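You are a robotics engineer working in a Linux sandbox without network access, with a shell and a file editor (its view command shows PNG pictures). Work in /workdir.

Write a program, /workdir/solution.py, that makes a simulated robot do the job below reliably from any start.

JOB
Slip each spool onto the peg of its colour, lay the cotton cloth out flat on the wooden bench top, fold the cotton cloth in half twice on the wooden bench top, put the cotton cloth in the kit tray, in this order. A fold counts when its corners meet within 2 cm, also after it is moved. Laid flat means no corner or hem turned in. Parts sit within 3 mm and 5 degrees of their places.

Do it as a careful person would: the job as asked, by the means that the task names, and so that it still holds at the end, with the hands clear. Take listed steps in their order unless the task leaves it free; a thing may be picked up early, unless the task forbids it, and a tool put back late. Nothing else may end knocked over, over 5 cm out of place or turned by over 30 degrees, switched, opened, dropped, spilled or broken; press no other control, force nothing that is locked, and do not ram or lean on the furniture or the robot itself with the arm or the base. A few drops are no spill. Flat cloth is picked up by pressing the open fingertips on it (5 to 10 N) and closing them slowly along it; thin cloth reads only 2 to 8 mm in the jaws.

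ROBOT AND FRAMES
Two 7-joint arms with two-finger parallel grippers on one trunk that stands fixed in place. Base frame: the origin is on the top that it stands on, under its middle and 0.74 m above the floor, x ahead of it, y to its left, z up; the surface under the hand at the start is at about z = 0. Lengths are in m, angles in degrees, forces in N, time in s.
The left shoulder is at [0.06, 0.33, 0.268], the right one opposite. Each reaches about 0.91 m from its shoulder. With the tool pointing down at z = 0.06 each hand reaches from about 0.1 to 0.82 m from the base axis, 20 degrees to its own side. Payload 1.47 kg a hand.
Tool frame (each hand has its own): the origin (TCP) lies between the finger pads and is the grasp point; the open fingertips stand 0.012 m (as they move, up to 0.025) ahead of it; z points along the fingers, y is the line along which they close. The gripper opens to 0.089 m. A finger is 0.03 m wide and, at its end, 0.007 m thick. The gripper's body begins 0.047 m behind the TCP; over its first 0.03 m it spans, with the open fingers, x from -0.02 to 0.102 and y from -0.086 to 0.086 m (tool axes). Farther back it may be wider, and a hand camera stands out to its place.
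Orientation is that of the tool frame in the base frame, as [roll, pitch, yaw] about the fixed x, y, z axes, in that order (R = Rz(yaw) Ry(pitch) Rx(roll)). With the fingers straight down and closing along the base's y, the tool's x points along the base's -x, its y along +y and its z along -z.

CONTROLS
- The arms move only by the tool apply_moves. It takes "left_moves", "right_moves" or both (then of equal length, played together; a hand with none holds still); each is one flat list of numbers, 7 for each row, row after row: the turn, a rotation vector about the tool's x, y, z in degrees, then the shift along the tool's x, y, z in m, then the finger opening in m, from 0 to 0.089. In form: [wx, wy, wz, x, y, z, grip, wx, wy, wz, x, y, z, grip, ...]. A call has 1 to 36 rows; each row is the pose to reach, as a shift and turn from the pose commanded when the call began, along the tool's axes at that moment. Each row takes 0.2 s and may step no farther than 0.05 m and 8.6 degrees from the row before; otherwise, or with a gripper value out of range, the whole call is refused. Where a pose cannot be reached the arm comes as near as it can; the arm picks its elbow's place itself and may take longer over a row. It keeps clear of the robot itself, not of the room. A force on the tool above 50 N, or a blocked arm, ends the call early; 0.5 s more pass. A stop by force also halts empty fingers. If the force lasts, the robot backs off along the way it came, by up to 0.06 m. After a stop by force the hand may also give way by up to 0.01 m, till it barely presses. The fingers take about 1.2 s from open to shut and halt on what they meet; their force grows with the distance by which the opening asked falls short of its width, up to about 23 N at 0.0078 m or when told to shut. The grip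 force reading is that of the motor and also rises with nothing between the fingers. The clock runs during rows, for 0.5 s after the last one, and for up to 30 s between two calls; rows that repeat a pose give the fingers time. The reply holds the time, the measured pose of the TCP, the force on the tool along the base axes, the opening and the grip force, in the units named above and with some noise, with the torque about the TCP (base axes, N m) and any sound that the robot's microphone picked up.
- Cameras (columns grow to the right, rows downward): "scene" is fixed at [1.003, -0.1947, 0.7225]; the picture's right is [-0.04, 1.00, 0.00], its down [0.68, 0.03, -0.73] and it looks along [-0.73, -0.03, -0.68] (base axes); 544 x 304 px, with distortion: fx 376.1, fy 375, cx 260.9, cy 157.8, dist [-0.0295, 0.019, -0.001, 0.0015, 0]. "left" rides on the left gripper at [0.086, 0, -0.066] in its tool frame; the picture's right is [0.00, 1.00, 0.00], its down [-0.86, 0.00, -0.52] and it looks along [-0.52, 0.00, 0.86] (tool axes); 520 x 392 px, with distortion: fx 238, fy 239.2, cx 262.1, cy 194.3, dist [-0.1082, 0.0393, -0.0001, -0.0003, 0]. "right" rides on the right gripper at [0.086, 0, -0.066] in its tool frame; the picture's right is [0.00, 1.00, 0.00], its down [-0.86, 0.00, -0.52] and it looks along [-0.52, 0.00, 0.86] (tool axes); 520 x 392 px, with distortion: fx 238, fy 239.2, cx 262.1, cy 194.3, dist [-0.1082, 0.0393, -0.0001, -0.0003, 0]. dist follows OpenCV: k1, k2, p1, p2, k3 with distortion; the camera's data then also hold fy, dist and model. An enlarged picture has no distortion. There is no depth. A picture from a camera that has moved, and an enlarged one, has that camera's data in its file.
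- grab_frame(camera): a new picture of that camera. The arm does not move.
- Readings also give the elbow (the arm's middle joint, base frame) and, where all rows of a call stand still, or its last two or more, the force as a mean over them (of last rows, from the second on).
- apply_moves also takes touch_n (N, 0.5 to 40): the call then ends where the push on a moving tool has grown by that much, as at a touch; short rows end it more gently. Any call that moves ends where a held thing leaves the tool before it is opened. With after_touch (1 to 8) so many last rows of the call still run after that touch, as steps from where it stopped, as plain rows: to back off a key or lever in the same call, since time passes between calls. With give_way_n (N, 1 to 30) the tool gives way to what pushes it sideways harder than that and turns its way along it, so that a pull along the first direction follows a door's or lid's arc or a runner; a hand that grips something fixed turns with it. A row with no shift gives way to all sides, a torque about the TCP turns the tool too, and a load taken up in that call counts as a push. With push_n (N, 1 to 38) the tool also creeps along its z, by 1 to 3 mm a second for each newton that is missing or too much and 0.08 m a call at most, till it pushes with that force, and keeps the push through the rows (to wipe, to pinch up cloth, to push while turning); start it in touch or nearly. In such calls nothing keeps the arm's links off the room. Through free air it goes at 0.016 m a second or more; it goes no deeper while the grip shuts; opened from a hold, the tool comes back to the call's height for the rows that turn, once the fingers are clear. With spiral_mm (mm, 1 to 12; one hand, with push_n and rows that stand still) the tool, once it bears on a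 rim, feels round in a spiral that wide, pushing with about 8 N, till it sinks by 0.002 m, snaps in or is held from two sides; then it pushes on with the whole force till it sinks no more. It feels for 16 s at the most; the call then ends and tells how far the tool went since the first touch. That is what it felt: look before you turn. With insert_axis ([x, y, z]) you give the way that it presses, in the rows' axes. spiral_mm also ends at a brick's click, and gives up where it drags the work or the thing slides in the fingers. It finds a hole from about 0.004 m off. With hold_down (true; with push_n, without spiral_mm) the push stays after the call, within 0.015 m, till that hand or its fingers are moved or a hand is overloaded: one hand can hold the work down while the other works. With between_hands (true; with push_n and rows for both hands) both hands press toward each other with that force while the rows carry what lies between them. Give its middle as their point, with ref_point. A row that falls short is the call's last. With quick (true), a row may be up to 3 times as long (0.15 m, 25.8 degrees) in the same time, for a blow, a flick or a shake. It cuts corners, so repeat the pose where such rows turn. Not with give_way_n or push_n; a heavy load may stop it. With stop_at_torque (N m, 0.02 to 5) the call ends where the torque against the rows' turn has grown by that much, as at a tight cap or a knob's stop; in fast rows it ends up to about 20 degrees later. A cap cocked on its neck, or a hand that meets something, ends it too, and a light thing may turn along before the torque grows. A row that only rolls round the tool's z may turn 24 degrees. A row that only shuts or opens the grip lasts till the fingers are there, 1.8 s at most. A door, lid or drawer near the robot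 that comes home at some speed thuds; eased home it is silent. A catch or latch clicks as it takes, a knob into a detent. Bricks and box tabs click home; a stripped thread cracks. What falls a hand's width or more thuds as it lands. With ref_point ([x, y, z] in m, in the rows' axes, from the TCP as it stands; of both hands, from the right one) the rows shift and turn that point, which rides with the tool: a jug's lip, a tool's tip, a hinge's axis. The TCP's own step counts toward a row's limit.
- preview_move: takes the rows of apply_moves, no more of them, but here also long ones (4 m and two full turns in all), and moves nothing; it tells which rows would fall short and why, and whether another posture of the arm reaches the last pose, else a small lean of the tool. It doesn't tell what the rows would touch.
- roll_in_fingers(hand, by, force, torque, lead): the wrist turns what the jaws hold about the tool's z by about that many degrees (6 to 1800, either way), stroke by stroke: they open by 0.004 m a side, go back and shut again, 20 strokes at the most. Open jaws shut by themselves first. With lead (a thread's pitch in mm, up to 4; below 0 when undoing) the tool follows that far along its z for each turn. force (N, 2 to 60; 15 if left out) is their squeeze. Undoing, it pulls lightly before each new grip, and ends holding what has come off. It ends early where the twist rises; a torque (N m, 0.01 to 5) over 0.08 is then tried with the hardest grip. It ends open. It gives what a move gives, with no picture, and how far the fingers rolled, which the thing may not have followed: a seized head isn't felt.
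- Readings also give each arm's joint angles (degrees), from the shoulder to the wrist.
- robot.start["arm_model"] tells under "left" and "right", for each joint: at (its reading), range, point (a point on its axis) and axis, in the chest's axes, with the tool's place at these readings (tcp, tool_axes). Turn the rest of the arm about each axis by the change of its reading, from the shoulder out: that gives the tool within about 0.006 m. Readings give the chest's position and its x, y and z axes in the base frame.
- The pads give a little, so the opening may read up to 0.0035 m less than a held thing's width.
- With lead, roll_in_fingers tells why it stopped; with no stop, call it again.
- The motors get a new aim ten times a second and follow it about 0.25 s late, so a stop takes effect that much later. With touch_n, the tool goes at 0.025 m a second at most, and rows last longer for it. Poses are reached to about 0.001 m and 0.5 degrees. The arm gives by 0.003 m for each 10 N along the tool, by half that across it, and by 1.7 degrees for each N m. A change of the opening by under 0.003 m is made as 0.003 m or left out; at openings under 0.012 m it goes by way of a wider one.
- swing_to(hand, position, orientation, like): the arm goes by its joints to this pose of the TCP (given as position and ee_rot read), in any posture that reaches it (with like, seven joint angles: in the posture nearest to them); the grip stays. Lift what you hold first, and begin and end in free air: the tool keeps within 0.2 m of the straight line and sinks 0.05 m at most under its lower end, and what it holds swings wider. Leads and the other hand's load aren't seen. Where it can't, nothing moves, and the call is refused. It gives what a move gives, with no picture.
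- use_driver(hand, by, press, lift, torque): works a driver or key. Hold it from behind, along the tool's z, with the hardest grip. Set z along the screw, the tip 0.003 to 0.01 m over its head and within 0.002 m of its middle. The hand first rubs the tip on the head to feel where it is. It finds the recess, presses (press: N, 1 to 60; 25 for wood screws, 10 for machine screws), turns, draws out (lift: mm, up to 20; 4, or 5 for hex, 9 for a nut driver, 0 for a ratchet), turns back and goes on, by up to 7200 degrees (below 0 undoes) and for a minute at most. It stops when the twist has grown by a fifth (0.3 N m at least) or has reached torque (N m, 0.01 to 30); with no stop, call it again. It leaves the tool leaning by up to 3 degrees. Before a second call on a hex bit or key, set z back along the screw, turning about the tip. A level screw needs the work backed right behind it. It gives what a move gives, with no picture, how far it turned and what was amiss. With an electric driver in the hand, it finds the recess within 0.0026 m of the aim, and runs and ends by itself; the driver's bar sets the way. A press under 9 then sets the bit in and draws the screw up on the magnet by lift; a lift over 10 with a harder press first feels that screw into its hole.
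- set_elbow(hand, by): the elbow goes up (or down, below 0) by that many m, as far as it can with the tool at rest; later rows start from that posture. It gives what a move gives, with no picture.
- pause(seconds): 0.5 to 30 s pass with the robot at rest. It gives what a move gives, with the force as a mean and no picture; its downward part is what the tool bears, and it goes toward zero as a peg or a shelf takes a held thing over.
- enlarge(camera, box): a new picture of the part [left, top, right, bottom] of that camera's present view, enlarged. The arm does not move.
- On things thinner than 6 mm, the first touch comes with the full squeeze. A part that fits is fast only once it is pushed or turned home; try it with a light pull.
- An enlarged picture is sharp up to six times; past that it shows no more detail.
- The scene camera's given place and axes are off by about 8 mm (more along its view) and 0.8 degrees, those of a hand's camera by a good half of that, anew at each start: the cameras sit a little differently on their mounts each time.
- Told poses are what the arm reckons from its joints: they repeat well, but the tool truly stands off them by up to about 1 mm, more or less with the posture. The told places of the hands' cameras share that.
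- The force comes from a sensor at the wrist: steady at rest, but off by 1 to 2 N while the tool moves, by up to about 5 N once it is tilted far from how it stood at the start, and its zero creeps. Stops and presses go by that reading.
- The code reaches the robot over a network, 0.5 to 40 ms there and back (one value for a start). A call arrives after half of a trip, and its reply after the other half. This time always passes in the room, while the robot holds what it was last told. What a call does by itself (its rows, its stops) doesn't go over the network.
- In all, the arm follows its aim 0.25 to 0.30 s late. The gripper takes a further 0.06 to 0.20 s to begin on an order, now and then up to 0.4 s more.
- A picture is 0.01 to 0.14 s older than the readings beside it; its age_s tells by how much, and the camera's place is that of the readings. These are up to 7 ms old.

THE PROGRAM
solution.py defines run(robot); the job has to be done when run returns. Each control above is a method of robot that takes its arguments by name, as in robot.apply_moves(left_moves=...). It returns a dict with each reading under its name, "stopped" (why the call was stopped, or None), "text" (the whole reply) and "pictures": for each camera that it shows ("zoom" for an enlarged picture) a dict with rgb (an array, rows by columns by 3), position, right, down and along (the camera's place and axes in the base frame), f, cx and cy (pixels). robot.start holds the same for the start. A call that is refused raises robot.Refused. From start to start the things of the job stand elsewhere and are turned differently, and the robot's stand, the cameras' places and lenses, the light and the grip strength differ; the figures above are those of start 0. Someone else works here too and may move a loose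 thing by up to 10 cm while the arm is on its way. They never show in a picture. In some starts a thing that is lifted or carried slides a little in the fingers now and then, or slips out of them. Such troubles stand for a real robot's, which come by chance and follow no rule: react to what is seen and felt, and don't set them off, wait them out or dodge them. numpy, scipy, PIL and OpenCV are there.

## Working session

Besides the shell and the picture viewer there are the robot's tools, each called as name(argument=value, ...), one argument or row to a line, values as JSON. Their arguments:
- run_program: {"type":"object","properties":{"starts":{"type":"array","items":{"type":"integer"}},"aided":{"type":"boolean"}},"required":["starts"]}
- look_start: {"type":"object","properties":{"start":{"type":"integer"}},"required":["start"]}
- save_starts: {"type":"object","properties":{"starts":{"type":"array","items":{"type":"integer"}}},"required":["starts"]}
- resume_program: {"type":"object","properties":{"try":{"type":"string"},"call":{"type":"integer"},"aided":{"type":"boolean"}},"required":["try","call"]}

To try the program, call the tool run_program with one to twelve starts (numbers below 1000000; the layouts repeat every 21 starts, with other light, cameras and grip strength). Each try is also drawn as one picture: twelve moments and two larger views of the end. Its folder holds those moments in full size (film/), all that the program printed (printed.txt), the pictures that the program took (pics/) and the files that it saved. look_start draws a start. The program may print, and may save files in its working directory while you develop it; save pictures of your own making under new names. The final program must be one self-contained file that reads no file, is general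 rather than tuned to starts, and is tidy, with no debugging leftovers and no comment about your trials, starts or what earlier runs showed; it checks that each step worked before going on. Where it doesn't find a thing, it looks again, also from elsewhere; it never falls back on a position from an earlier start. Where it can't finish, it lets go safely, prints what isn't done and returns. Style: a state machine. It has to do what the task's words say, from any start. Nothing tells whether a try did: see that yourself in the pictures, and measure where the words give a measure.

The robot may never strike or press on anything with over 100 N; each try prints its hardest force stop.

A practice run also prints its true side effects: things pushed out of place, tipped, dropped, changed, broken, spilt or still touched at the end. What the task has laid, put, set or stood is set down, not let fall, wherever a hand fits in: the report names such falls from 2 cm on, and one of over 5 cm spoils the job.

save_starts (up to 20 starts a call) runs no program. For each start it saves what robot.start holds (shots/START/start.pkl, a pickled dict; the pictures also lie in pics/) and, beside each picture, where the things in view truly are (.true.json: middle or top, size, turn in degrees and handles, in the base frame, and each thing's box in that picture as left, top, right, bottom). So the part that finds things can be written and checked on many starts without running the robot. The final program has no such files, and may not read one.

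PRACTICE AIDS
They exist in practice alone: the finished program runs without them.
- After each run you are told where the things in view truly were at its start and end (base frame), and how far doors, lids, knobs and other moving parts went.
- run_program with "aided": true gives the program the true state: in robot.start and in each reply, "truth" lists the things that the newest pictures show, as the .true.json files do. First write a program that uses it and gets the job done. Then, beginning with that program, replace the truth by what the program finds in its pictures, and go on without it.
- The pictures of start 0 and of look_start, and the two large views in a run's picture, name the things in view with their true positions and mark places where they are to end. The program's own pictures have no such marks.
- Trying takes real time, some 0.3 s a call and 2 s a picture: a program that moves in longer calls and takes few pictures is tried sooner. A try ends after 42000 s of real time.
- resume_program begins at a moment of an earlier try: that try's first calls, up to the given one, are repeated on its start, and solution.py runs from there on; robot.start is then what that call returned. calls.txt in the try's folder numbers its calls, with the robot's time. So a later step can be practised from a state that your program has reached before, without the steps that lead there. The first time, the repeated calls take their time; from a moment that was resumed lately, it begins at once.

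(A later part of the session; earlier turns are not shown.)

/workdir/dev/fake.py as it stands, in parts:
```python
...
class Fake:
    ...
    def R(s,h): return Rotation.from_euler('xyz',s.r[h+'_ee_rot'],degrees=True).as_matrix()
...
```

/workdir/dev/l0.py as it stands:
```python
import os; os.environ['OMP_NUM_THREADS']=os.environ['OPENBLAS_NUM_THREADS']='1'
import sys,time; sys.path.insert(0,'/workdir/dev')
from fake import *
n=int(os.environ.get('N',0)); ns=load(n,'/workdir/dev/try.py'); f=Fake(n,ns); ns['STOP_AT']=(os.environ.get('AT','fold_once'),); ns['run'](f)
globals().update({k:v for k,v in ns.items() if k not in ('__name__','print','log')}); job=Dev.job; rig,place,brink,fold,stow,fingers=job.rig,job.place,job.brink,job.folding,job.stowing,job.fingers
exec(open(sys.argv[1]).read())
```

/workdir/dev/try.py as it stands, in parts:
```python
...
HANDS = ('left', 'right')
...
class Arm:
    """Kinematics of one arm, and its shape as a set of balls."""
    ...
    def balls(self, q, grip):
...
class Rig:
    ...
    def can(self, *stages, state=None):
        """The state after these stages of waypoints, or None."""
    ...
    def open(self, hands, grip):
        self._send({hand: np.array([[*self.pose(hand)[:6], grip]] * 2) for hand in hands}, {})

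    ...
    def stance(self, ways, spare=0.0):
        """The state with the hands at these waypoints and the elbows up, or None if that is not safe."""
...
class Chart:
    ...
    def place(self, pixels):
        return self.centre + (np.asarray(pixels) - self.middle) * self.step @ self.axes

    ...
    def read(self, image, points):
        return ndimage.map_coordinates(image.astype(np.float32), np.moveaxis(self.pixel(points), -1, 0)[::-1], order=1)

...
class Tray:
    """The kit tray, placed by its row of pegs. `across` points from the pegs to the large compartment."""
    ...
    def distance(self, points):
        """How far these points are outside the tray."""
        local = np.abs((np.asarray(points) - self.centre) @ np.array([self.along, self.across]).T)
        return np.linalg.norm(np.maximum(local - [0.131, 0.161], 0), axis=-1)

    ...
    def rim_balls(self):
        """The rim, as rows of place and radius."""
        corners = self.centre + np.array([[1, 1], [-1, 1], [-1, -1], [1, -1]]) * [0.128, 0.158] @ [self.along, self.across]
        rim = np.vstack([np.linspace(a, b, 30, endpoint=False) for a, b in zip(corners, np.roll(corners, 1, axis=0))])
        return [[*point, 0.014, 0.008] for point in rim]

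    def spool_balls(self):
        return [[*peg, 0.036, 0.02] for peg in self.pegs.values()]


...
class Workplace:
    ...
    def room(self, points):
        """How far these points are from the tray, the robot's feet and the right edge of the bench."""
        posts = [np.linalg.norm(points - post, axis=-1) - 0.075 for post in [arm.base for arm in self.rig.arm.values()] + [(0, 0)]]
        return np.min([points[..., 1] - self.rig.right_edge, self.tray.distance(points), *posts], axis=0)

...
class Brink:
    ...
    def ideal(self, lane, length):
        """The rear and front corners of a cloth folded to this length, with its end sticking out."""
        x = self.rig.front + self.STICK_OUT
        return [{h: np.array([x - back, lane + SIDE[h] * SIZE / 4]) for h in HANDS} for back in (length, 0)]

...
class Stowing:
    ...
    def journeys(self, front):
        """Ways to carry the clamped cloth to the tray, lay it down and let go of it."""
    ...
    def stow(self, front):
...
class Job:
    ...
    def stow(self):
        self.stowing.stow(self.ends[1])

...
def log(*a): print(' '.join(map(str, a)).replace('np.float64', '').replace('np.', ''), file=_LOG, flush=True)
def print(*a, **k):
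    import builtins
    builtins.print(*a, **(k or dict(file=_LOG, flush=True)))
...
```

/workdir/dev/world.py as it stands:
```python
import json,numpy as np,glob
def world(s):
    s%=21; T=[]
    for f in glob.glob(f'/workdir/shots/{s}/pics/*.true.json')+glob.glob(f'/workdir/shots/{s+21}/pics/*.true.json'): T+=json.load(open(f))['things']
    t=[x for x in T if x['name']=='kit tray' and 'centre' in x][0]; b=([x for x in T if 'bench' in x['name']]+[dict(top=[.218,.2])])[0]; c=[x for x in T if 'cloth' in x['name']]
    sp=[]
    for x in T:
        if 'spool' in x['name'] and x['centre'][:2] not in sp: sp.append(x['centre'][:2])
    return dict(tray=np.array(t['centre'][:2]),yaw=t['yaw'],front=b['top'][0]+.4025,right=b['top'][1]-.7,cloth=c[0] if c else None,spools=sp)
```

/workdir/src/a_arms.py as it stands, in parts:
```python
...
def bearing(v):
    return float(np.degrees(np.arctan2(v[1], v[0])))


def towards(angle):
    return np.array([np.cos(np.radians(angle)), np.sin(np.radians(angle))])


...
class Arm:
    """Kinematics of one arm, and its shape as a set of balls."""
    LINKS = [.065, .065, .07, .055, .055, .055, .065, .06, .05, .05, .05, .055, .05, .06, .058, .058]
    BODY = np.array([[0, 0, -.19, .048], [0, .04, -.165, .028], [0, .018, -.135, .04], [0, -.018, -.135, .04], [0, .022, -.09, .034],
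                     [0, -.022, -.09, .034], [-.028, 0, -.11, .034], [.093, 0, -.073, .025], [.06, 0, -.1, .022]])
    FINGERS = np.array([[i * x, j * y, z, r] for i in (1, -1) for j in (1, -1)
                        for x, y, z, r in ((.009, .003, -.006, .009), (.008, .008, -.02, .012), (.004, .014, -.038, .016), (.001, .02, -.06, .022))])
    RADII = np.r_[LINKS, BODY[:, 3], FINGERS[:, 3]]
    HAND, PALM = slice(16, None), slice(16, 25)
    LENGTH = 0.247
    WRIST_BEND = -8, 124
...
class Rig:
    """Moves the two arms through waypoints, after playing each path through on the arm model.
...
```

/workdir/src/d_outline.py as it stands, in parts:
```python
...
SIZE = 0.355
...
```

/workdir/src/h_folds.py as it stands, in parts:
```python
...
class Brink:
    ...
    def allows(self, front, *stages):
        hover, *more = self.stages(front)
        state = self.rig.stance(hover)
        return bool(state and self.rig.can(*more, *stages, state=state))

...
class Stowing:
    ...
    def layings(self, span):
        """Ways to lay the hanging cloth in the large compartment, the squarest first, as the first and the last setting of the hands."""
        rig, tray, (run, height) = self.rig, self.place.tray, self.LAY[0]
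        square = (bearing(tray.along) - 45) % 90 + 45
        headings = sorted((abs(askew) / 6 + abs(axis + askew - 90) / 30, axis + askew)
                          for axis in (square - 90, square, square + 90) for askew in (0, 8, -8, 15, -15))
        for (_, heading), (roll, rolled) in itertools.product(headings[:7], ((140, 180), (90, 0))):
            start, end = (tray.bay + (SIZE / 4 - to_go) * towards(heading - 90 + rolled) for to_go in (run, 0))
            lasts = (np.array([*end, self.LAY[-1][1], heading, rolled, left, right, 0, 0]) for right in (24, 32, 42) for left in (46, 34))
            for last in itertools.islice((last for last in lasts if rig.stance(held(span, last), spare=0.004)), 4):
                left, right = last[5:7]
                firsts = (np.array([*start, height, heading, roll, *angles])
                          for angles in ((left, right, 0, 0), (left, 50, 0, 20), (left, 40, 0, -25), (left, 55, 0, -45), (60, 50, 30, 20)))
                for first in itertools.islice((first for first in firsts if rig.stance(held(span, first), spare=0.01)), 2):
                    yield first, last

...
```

```bash
cd /workdir; cat > /tmp/tb.py <<'EOF'
import glob,re,ast
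res=[]
for fn in sorted(glob.glob('/workdir/runs/0[23]*/log.txt')):
    st={}; L=open(fn).read().splitlines()
    for i,l in enumerate(L):
        m=re.match(r'\s+\[(\d+)\] t=\S+ ([lr])( swing)? p=.* w=(\S+) .* j=(\[[^\]]*\])',l)
        if not m: continue
        st['left' if m.group(2)=='l' else 'right']=(np.array(ast.literal_eval(m.group(5)),float),float(m.group(4)))
        if len(st)<2 or (i+1<len(L) and L[i+1].strip().startswith('['+m.group(1)+']')): continue
        b={h:rig.arm[h].balls(*st[h]) for h in HANDS}; R=Arm.RADII
        D=spatial.distance.cdist(b['left'],b['right'])-R[:,None]-R
        k=np.unravel_index(D[14:16].argmin(),(2,len(R)))
        if D[14:16].min()<0.06 or 'near the other' in l: res.append((round(D[14:16].min()*1000),fn.split('/')[3],m.group(1),int(k[0]),int(k[1]),round(D[:3].min()*1000),'STOP' if 'near the other' in l else '',st['left'][0][0]))
for r in sorted(res)[:45]: print(r)
Arm.RADII[14:16]=0.0
lane=-0.06; front=brink.ideal(lane,SIZE/2)[1]; n=0
hover,*more=brink.stages(front); s0=rig.can(*more,state=rig.stance(hover))
for stages in stow.journeys(front):
    s=s0; out=[]
    for stg in stages:
        s=s and rig.can(stg,state=s)
        if s:
            b={h:rig.arm[h].balls(s[h][1],0) for h in HANDS}; R=Arm.RADII.copy(); R[14:16]=0.058
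            D=spatial.distance.cdist(b['left'],b['right'])-R[:,None]-R; k=np.unravel_index(D[14:16].argmin(),(2,len(R)))
            out.append((round(D[14:16].min()*1000),int(k[0]),int(k[1]),round(D[:3].min()*1000),s['left'][1].round().tolist()[0],s['right'][0][:6].round(2).tolist()))
    if s: print(out)
EOF
N=13 AT=turn_round python3 dev/l0.py /tmp/tb.py
```

```text
(4, '037_start66', '309', 1, 22, 23, '', np.float64(-84.0))
(4, '037_start66', '310', 1, 22, 23, '', np.float64(-84.0))
(4, '037_start66', '311', 1, 22, 23, '', np.float64(-84.0))
(4, '037_start66', '312', 1, 22, 23, '', np.float64(-84.0))
(4, '037_start66', '313', 1, 22, 23, '', np.float64(-84.0))
(4, '037_start66', '314', 1, 22, 23, '', np.float64(-84.0))
(4, '037_start66', '315', 1, 22, 23, '', np.float64(-84.0))
(4, '037_start66', '316', 1, 22, 23, '', np.float64(-84.0))
(4, '037_start66', '317', 1, 22, 23, '', np.float64(-84.0))
(4, '037_start66', '318', 1, 22, 23, '', np.float64(-84.0))
(4, '037_start66', '319', 1, 22, 23, '', np.float64(-84.0))
(4, '037_start66', '320', 1, 22, 23, '', np.float64(-84.0))
(4, '037_start66', '321', 1, 22, 23, '', np.float64(-84.0))
(4, '037_start66', '322', 1, 22, 23, '', np.float64(-84.0))
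(4, '037_start66', '323', 1, 22, 23, '', np.float64(-84.0))
(6, '037_start66', '306', 1, 22, 24, '', np.float64(-84.0))
(6, '037_start66', '307', 1, 22, 24, '', np.float64(-84.0))
(14, '037_start66', '308', 1, 22, 33, 'STOP', np.float64(-84.0))
(19, '035_start34', '196', 1, 12, 34, '', np.float64(-10.0))
(22, '037_start66', '305', 1, 16, 30, '', np.float64(-70.0))
(25, '035_start34', '195', 1, 12, 40, '', np.float64(-10.0))
(42, '036_start50', '157', 1, 22, 68, '', np.float64(-30.0))
(42, '036_start50', '158', 1, 22, 68, '', np.float64(-30.0))
(44, '036_start50', '159', 1, 22, 70, '', np.float64(-30.0))
(45, '033_start29', '77', 1, 22, 72, '', np.float64(-30.0))
(46, '035_start27', '170', 1, 22, 69, '', np.float64(-21.0))
(50, '035_start27', '168', 1, 22, 73, '', np.float64(-21.0))
(50, '035_start27', '169', 1, 22, 73, '', np.float64(-21.0))
(53, '033_start29', '75', 1, 22, 79, '', np.float64(-30.0))
(53, '033_start29', '76', 1, 22, 79, '', np.float64(-30.0))
[(211, 1, 21, 224, -13.0, [0.39, 0.21, 0.26, 94.86, 17.01, 16.93]), (-1, 1, 12, 18, -27.0, [0.26, 0.34, 0.05, 134.86, 17.01, 16.93]), (8, 1, 16, 25, -28.0, [0.24, 0.32, 0.14, 134.86, 17.01, 16.93])]
[(212, 1, 21, 224, -10.0, [0.39, 0.21, 0.26, 94.86, 17.01, 16.93]), (2, 1, 12, 18, -23.0, [0.26, 0.34, 0.05, 134.86, 17.01, 16.93]), (10, 1, 16, 25, -24.0, [0.24, 0.32, 0.14, 134.86, 17.01, 16.93])]
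[(229, 1, 21, 243, -15.0, [0.41, 0.21, 0.26, 102.86, 14.49, 19.13]), (16, 1, 12, 39, -28.0, [0.25, 0.32, 0.05, 142.86, 14.49, 19.13]), (20, 1, 22, 35, -29.0, [0.24, 0.3, 0.14, 142.86, 14.49, 19.13])]
[(231, 1, 21, 243, -12.0, [0.41, 0.21, 0.26, 102.86, 14.49, 19.13]), (18, 1, 12, 39, -24.0, [0.25, 0.32, 0.05, 142.86, 14.49, 19.13]), (23, 1, 22, 35, -25.0, [0.24, 0.3, 0.14, 142.86, 14.49, 19.13])]
[(224, 1, 21, 239, -15.0, [0.4, 0.21, 0.26, 102.86, 19.32, 25.51]), (13, 1, 12, 40, -28.0, [0.25, 0.32, 0.05, 142.86, 19.32, 25.51]), (15, 1, 22, 34, -29.0, [0.24, 0.3, 0.14, 142.86, 19.32, 25.51])]
[(226, 1, 21, 239, -12.0, [0.4, 0.21, 0.26, 102.86, 19.32, 25.51]), (14, 1, 12, 40, -24.0, [0.25, 0.32, 0.05, 142.86, 19.32, 25.51]), (18, 1, 22, 34, -25.0, [0.24, 0.3, 0.14, 142.86, 19.32, 25.51])]
```

```bash
cd /workdir; python3 - <<'EOF'
def sub(path, old, new):
    s = open(path).read(); assert s.count(old) == 1, (path, old, s.count(old)); open(path, 'w').write(s.replace(old, new))
sub('src/h_folds.py', '''        """Ways to lay the hanging cloth in the large compartment, the squarest first, as the first and the last setting of the hands."""
''', '''        """Ways to lay the hanging cloth in the large compartment, as the first and the last setting of the hands.

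        The squarest and most central come first; the later ones leave the right hand more room.
        """
''')
sub('src/h_folds.py', '''        for (_, heading), (roll, rolled) in itertools.product(headings[:7], ((140, 180), (90, 0))):
            start, end = (tray.bay + (SIZE / 4 - to_go) * towards(heading - 90 + rolled) for to_go in (run, 0))
''', '''        bays = tray.bay, tray.bay + 0.018 * towards(-25)
        for bay, (_, heading), (roll, rolled) in itertools.product(bays, headings[:7], ((140, 180), (90, 0))):
            start, end = (bay + (SIZE / 4 - to_go) * towards(heading - 90 + rolled) for to_go in (run, 0))
''')
sub('src/a_arms.py', '.06, .058, .058]', '.06, .056, .056]')
EOF
dev/build.sh x; grep -h "^STOW \|^SURVEY" runs/03[3-7]*/log.txt | grep -c STOW; cat > /tmp/tw.py <<'EOF'
import time,copy
t0=place.tray; out=[]
lanes=place.lanes(SIZE/2+0.012,SIZE/4+0.01,-0.06)[:10]
for d in ([0,0],[-0.03,0],[0.03,0],[0,0.03],[-0.02,0.02],[0,-0.04]):
    tr=Tray([p+d for p in t0.pegs.values()],t0.colours,t0.across); place.tray=tr
    rig.things=np.vstack([Rig.POLE,tr.rim_balls(),tr.spool_balls()]); t=time.time()
    front=brink.ideal(-0.06,SIZE/2)[1]; k=next((k for k,st in enumerate(stow.journeys(front)) if brink.allows(front,*st)),None)
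    out.append(k)
print(n,'bay',t0.bay.round(3),round(bearing(t0.along)),out)
EOF
time (echo 13 3 10 14 15 6 2 5 17 19 | tr ' ' '\n' | xargs -P 2 -I{} sh -c 'N={} AT=spread python3 dev/l0.py /tmp/tw.py')
```

```text
23
3 bay [0.32  0.333] 67 [12, 8, 0, 6, 26, 0]
13 bay [0.367 0.327] 45 [8, None, 0, 24, None, 0]
10 bay [0.392 0.291] -21 [0, 0, 0, 0, 0, 0]
14 bay [0.402 0.343] 12 [0, 0, 0, 0, 0, 0]
6 bay [0.352 0.318] 150 [0, 4, 0, 6, 4, 0]
15 bay [0.338 0.261] -158 [3, 6, 0, None, None, 2]
2 bay [0.461 0.35 ] -5 [0, 0, 0, 0, 0, None]
5 bay [0.379 0.331] -173 [0, 0, 0, 0, 0, 0]
19 bay [0.381 0.297] 74 [0, 0, 0, 0, 0, 0]
17 bay [0.32  0.279] 92 [0, 12, 0, 0, 0, 8]
real	1m45.588s
user	3m20.380s
sys	0m5.132s
```

```bash
cd /workdir; python3 - <<'EOF'
import glob,re,ast,numpy as np,sys
sys.path.insert(0,'dev')
from world import world
for f in sorted(glob.glob('runs/03[3-7]*/log.txt')):
    n=int(f.split('start')[1].split('/')[0]); L=open(f).read().splitlines()
    p=[ast.literal_eval(l.split('pegs ')[1]) for l in L if l.startswith('SPOOLS')]
    s=[ast.literal_eval(l[5:]) for l in L if l.startswith('STOW (')]
    if p:
        a,b=np.mean(p[0],0),np.mean(p[-1],0)
        if np.linalg.norm(a-b)>8: print(f[5:16],n%21,'pegs moved',(b-a).round(),s[:1])
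for k in range(21):
    w=world(k); print(k,np.round(w['tray'],3),round(w['yaw']),end=' | ')
EOF
```

```text
0 [0.437 0.026] 166 | 1 [0.391 0.366] -94 | 2 [0.458 0.319] 175 | 3 [0.349 0.321] -113 | 4 [0.417 0.343] -102 | 5 [0.375 0.362] 7 | 6 [0.368 0.345] -30 | 7 [0.356 0.22 ] 48 | 8 [0.368 0.342] -22 | 9 [0.41  0.346] -149 | 10 [0.381 0.261] 159 | 11 [0.438 0.357] -19 | 12 [0.353 0.293] 78 | 13 [0.389 0.304] -135 | 14 [0.408 0.312] -168 | 15 [0.326 0.29 ] 22 | 16 [0.417 0.344] 71 | 17 [0.352 0.28 ] -88 | 18 [0.454 0.316] -89 | 19 [0.411 0.288] -106 | 20 [0.463 0.331] -10 | 
```

```bash
cd /workdir; python3 - <<'EOF'
def sub(path, old, new):
    s = open(path).read(); assert s.count(old) == 1, (path, old, s.count(old)); open(path, 'w').write(s.replace(old, new))
sub('src/h_folds.py', '''        bays = tray.bay, tray.bay + 0.018 * towards(-25)
''', '''        bays = tray.bay + np.array([[0, 0], [0.016, -0.008], [-0.008, -0.018], [0.026, -0.016]])
''')
EOF
dev/build.sh x; sed -i 's/for d in (.*):/for d in ([0,0],[-0.015,0],[0.015,0],[0,0.015],[-0.012,0.012],[0,-0.015],[0.012,-0.012],[-0.025,0.01]):/; s/front=brink.ideal(-0.06,SIZE\/2)\[1\]; k=/front=brink.ideal(-0.05,SIZE\/2)[1]; k=/' /tmp/tw.py
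time (echo 13 3 15 6 2 17 18 20 | tr ' ' '\n' | xargs -P 2 -I{} sh -c 'N={} AT=spread python3 dev/l0.py /tmp/tw.py')
```

```text
3 bay [0.32  0.333] 67 [12, 4, 0, 8, 8, 2, 0, 26]
13 bay [0.367 0.327] 45 [8, 25, 7, 30, 20, 8, 9, 27]
15 bay [0.338 0.261] -158 [3, 3, 3, 14, 23, 3, 3, 3]
6 bay [0.352 0.318] 150 [0, 0, 0, 0, 8, 0, 0, 4]
17 bay [0.32  0.279] 92 [0, 0, 0, 0, 0, 0, 0, 0]
2 bay [0.461 0.35 ] -5 [0, 0, 0, 0, 0, 0, None, 0]
18 bay [0.422 0.316] 91 [0, 0, 0, 0, 0, 0, 0, 0]
20 bay [0.458 0.3  ] 170 [0, 0, 0, 0, 0, 0, 0, 0]
real	1m33.278s
user	2m54.207s
sys	0m4.487s
```

```bash
cd /workdir; cat dev/stats.py; cat dev/comp.py; cat dev/seq.py; python3 dev/comp.py 035 036 037 2>&1 | cut -c1-250
```

```text
# stats.py RUNS : shear of the flat cloth, offsets after fold 1, drag and landing in fold 2
import glob,re,sys,numpy as np
for run in sys.argv[1:]:
  for f in sorted(glob.glob(f'/workdir/runs/{run}_start*/log.txt'),key=lambda f:int(f.split('start')[1].split('/')[0])):
    s=f.split('start')[1].split('/')[0]; L=open(f).read().splitlines(); obs=[]
    for i,l in enumerate(L):
        if l.startswith('SEEN') and L[i+1].startswith('TRUE'):
            C=np.array(eval(re.search(r'(\[\[.*\]\])',L[i+1]).group(1)),float); m=re.search(r"'corners', (\[\[.*?\]\])",l)
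            obs.append((l.split()[1],l.split('-> ')[1],C,np.array(eval(m.group(1)),float) if m else None))
    for k,(tag,nx,C,S) in enumerate(obs[:-1]):
        if nx=='fold_once' and obs[k+1][0]=='inspect1':
            d=lambda a,b:np.linalg.norm(C[a]-C[b]); o=np.argsort(C[:,0]); rear=sorted(o[:2],key=lambda i:-C[i,1]); front=sorted(o[2:],key=lambda i:-C[i,1])
            D=obs[k+1][2]
            print(run,s,'F1 idx RL,RR,FL,FR',*rear,*front,'d02-d13 %3.0f'%(d(0,2)-d(1,3)),'RLFR-RRFL %3.0f'%(d(rear[0],front[1])-d(rear[1],front[0])),'z',C[rear+front,2].astype(int).tolist(),'| top-bottom L',(D[rear[0]]-D[front[0]]).astype(int).tolist(),'R',(D[rear[1]]-D[front[1]]).astype(int).tolist())
        if nx=='fold_twice' and obs[k+1][0]=='inspect2':
            D=obs[k+1][2]; o=np.argsort(C[:,0]); r=S[np.argsort(S[:,0])[:2]]; r=r[r[:,1].argmin()]
            print(run,s,'      F2 drag',(D[o[:2]]-C[o[:2]])[:,:2].astype(int).tolist(),'rear-seen',(C[o[:2],:2]-r).astype(int).tolist(),'front',C[o[2:]].astype(int).tolist(),'land-seen',(D[o[2:],:2]-r).astype(int).tolist())
# comp.py RUN...  true corners after each step from the first fold on, and what the program saw
import sys,glob,re,numpy as np
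for run in sys.argv[1].split(','):
  for d in sorted(glob.glob(f'/workdir/runs/{run}_start*')):
    if sys.argv[2:] and d.split('start')[-1] not in sys.argv[2:]: continue
    last=None; seen=''
    for l in open(d+'/log.txt'):
        w=l.split()
        if l.startswith('STATE') and w[1]!='inspect': last=w[1]
        if l.startswith('SEEN'): seen=(l.split("'sides', ")[1].replace(", 'gaps',",'').replace(')','').replace(', ',',').strip() if 'sides' in l else l[14:].strip())
        if l.startswith('TRUE inspect') and (w[1][-1]!='0' or 'fold_once' in seen):
            C=np.array(eval(l.split('call')[1].split(' ',2)[2].split(' open')[0])); n=w[1][-1]
            if n=='0': s='z '+str(C[:,2].tolist())
            elif n=='1':
                o=np.argsort(C[:,0]); s=''
                for p in (o[:2],o[2:]):
                    a,b=C[p[np.argsort(p)]]; s+=f' c{min(p)}-c{max(p)} {(a-b)[:2].tolist()} z{a[2]},{b[2]} |{np.linalg.norm(a-b):.0f}|'
            else: s=str((C-np.r_[C[:,:2].mean(0).round().astype(int),0]).tolist()).replace(', ',',')+' |%s|'%l.split('spread')[1].strip(' []\n').split(', ')[1]
            print(d[-11:].replace('start',''),w[3],last[:6],s,'  ',seen)
import sys,glob,re
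run=sys.argv[1]; starts=sys.argv[2:]
for d in sorted(glob.glob(f'/workdir/runs/{run}_start*'),key=lambda d:int(d.split('start')[-1])):
    s=d.split('start')[-1]
    if starts and s not in starts: continue
    out=[];hang=''
    for l in open(d+'/log.txt'):
        w=l.split()
        if l.startswith('TRUE inspect'): out.append(f"[{w[3]}:{l.split('open')[1].split()[0]}"+(f"/{l.split('spread')[1].strip(' []'+chr(10)).split(', ')[w[1][-1]=='2']}" if w[1][-1]!='0' else '')+']')
        elif l.startswith('HANG'): hang=f' H{float(w[1]):.2f},{w[3]}'
        elif l.startswith('LAY_BY (True'):
            m=eval(l[7:]); out.append(f"L{m[1]}({m[2][0][1]}{hang})")
        elif l.startswith('DRAW (True'): out.append(f"d({eval(l[5:])[2]})")
        elif l.startswith('TROUBLE'): out.append('!<'+l[8:].split(' [')[0][:45]+'>')
        elif l.startswith('CRASH'): out.append('CRASH')
        elif l.startswith('STATE') and w[1] not in ('inspect','spread','survey','feel_edge'): out.append(dict(haul='h',fold_once='F1',bring_out='b',fold_twice='F2',turn_round='R',stow='STOW',finish='FIN',mount_spools='M').get(w[1],w[1]))
    last=[l for l in open(d+'/log.txt') if l.startswith('STATE')][-1].split()
    print(s,' '.join(out),'t',last[3],'real',last[5],'\n')
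```

```bash
cd /workdir; ls runs/037_start65 | head -80 | tr '\n' ' '; ls runs | tail -15
```

```text
calls.txt film film.png k003_survey_left.pkl k004_survey_right.pkl k007_survey_left.pkl k008_survey_right.pkl k011_survey_left.pkl k012_survey_right.pkl k014_survey_left.pkl k015_survey_right.pkl k017_mount_spools_left.pkl k021_mount_spools_left.pkl k026_mount_spools_left.pkl k032_mount_spools_left.pkl k037_mount_spools_left.pkl k043_mount_spools_left.pkl k048_mount_spools_left.pkl k054_mount_spools_left.pkl k059_mount_spools_left.pkl k065_mount_spools_left.pkl k071_inspect0_right.pkl k072_inspect0_left.pkl k082_hang_scene.pkl k090_inspect0_right.pkl k091_inspect0_left.pkl k101_hang_scene.pkl k109_inspect0_right.pkl k110_inspect0_left.pkl k119_hang_scene.pkl k123_inspect0_right.pkl k124_inspect0_left.pkl k134_inspect0_right.pkl k135_inspect0_left.pkl k150_inspect1_right.pkl k151_inspect1_left.pkl k157_inspect1_right.pkl k158_inspect1_left.pkl k171_inspect2_right.pkl k172_inspect2_left.pkl k180_inspect2_right.pkl k181_inspect2_left.pkl k187_inspect2_right.pkl k188_inspect2_left.pkl k201_inspect2_left.pkl k202_inspect2_left.pkl log.txt pics printed.txt solution.py 036_start54
036_start57
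036_start59
037_start63
037_start64
037_start65
037_start66
037_start67
037_start68
037_start70
037_start72
037_start73
037_start75
037_start78
037_start80
```

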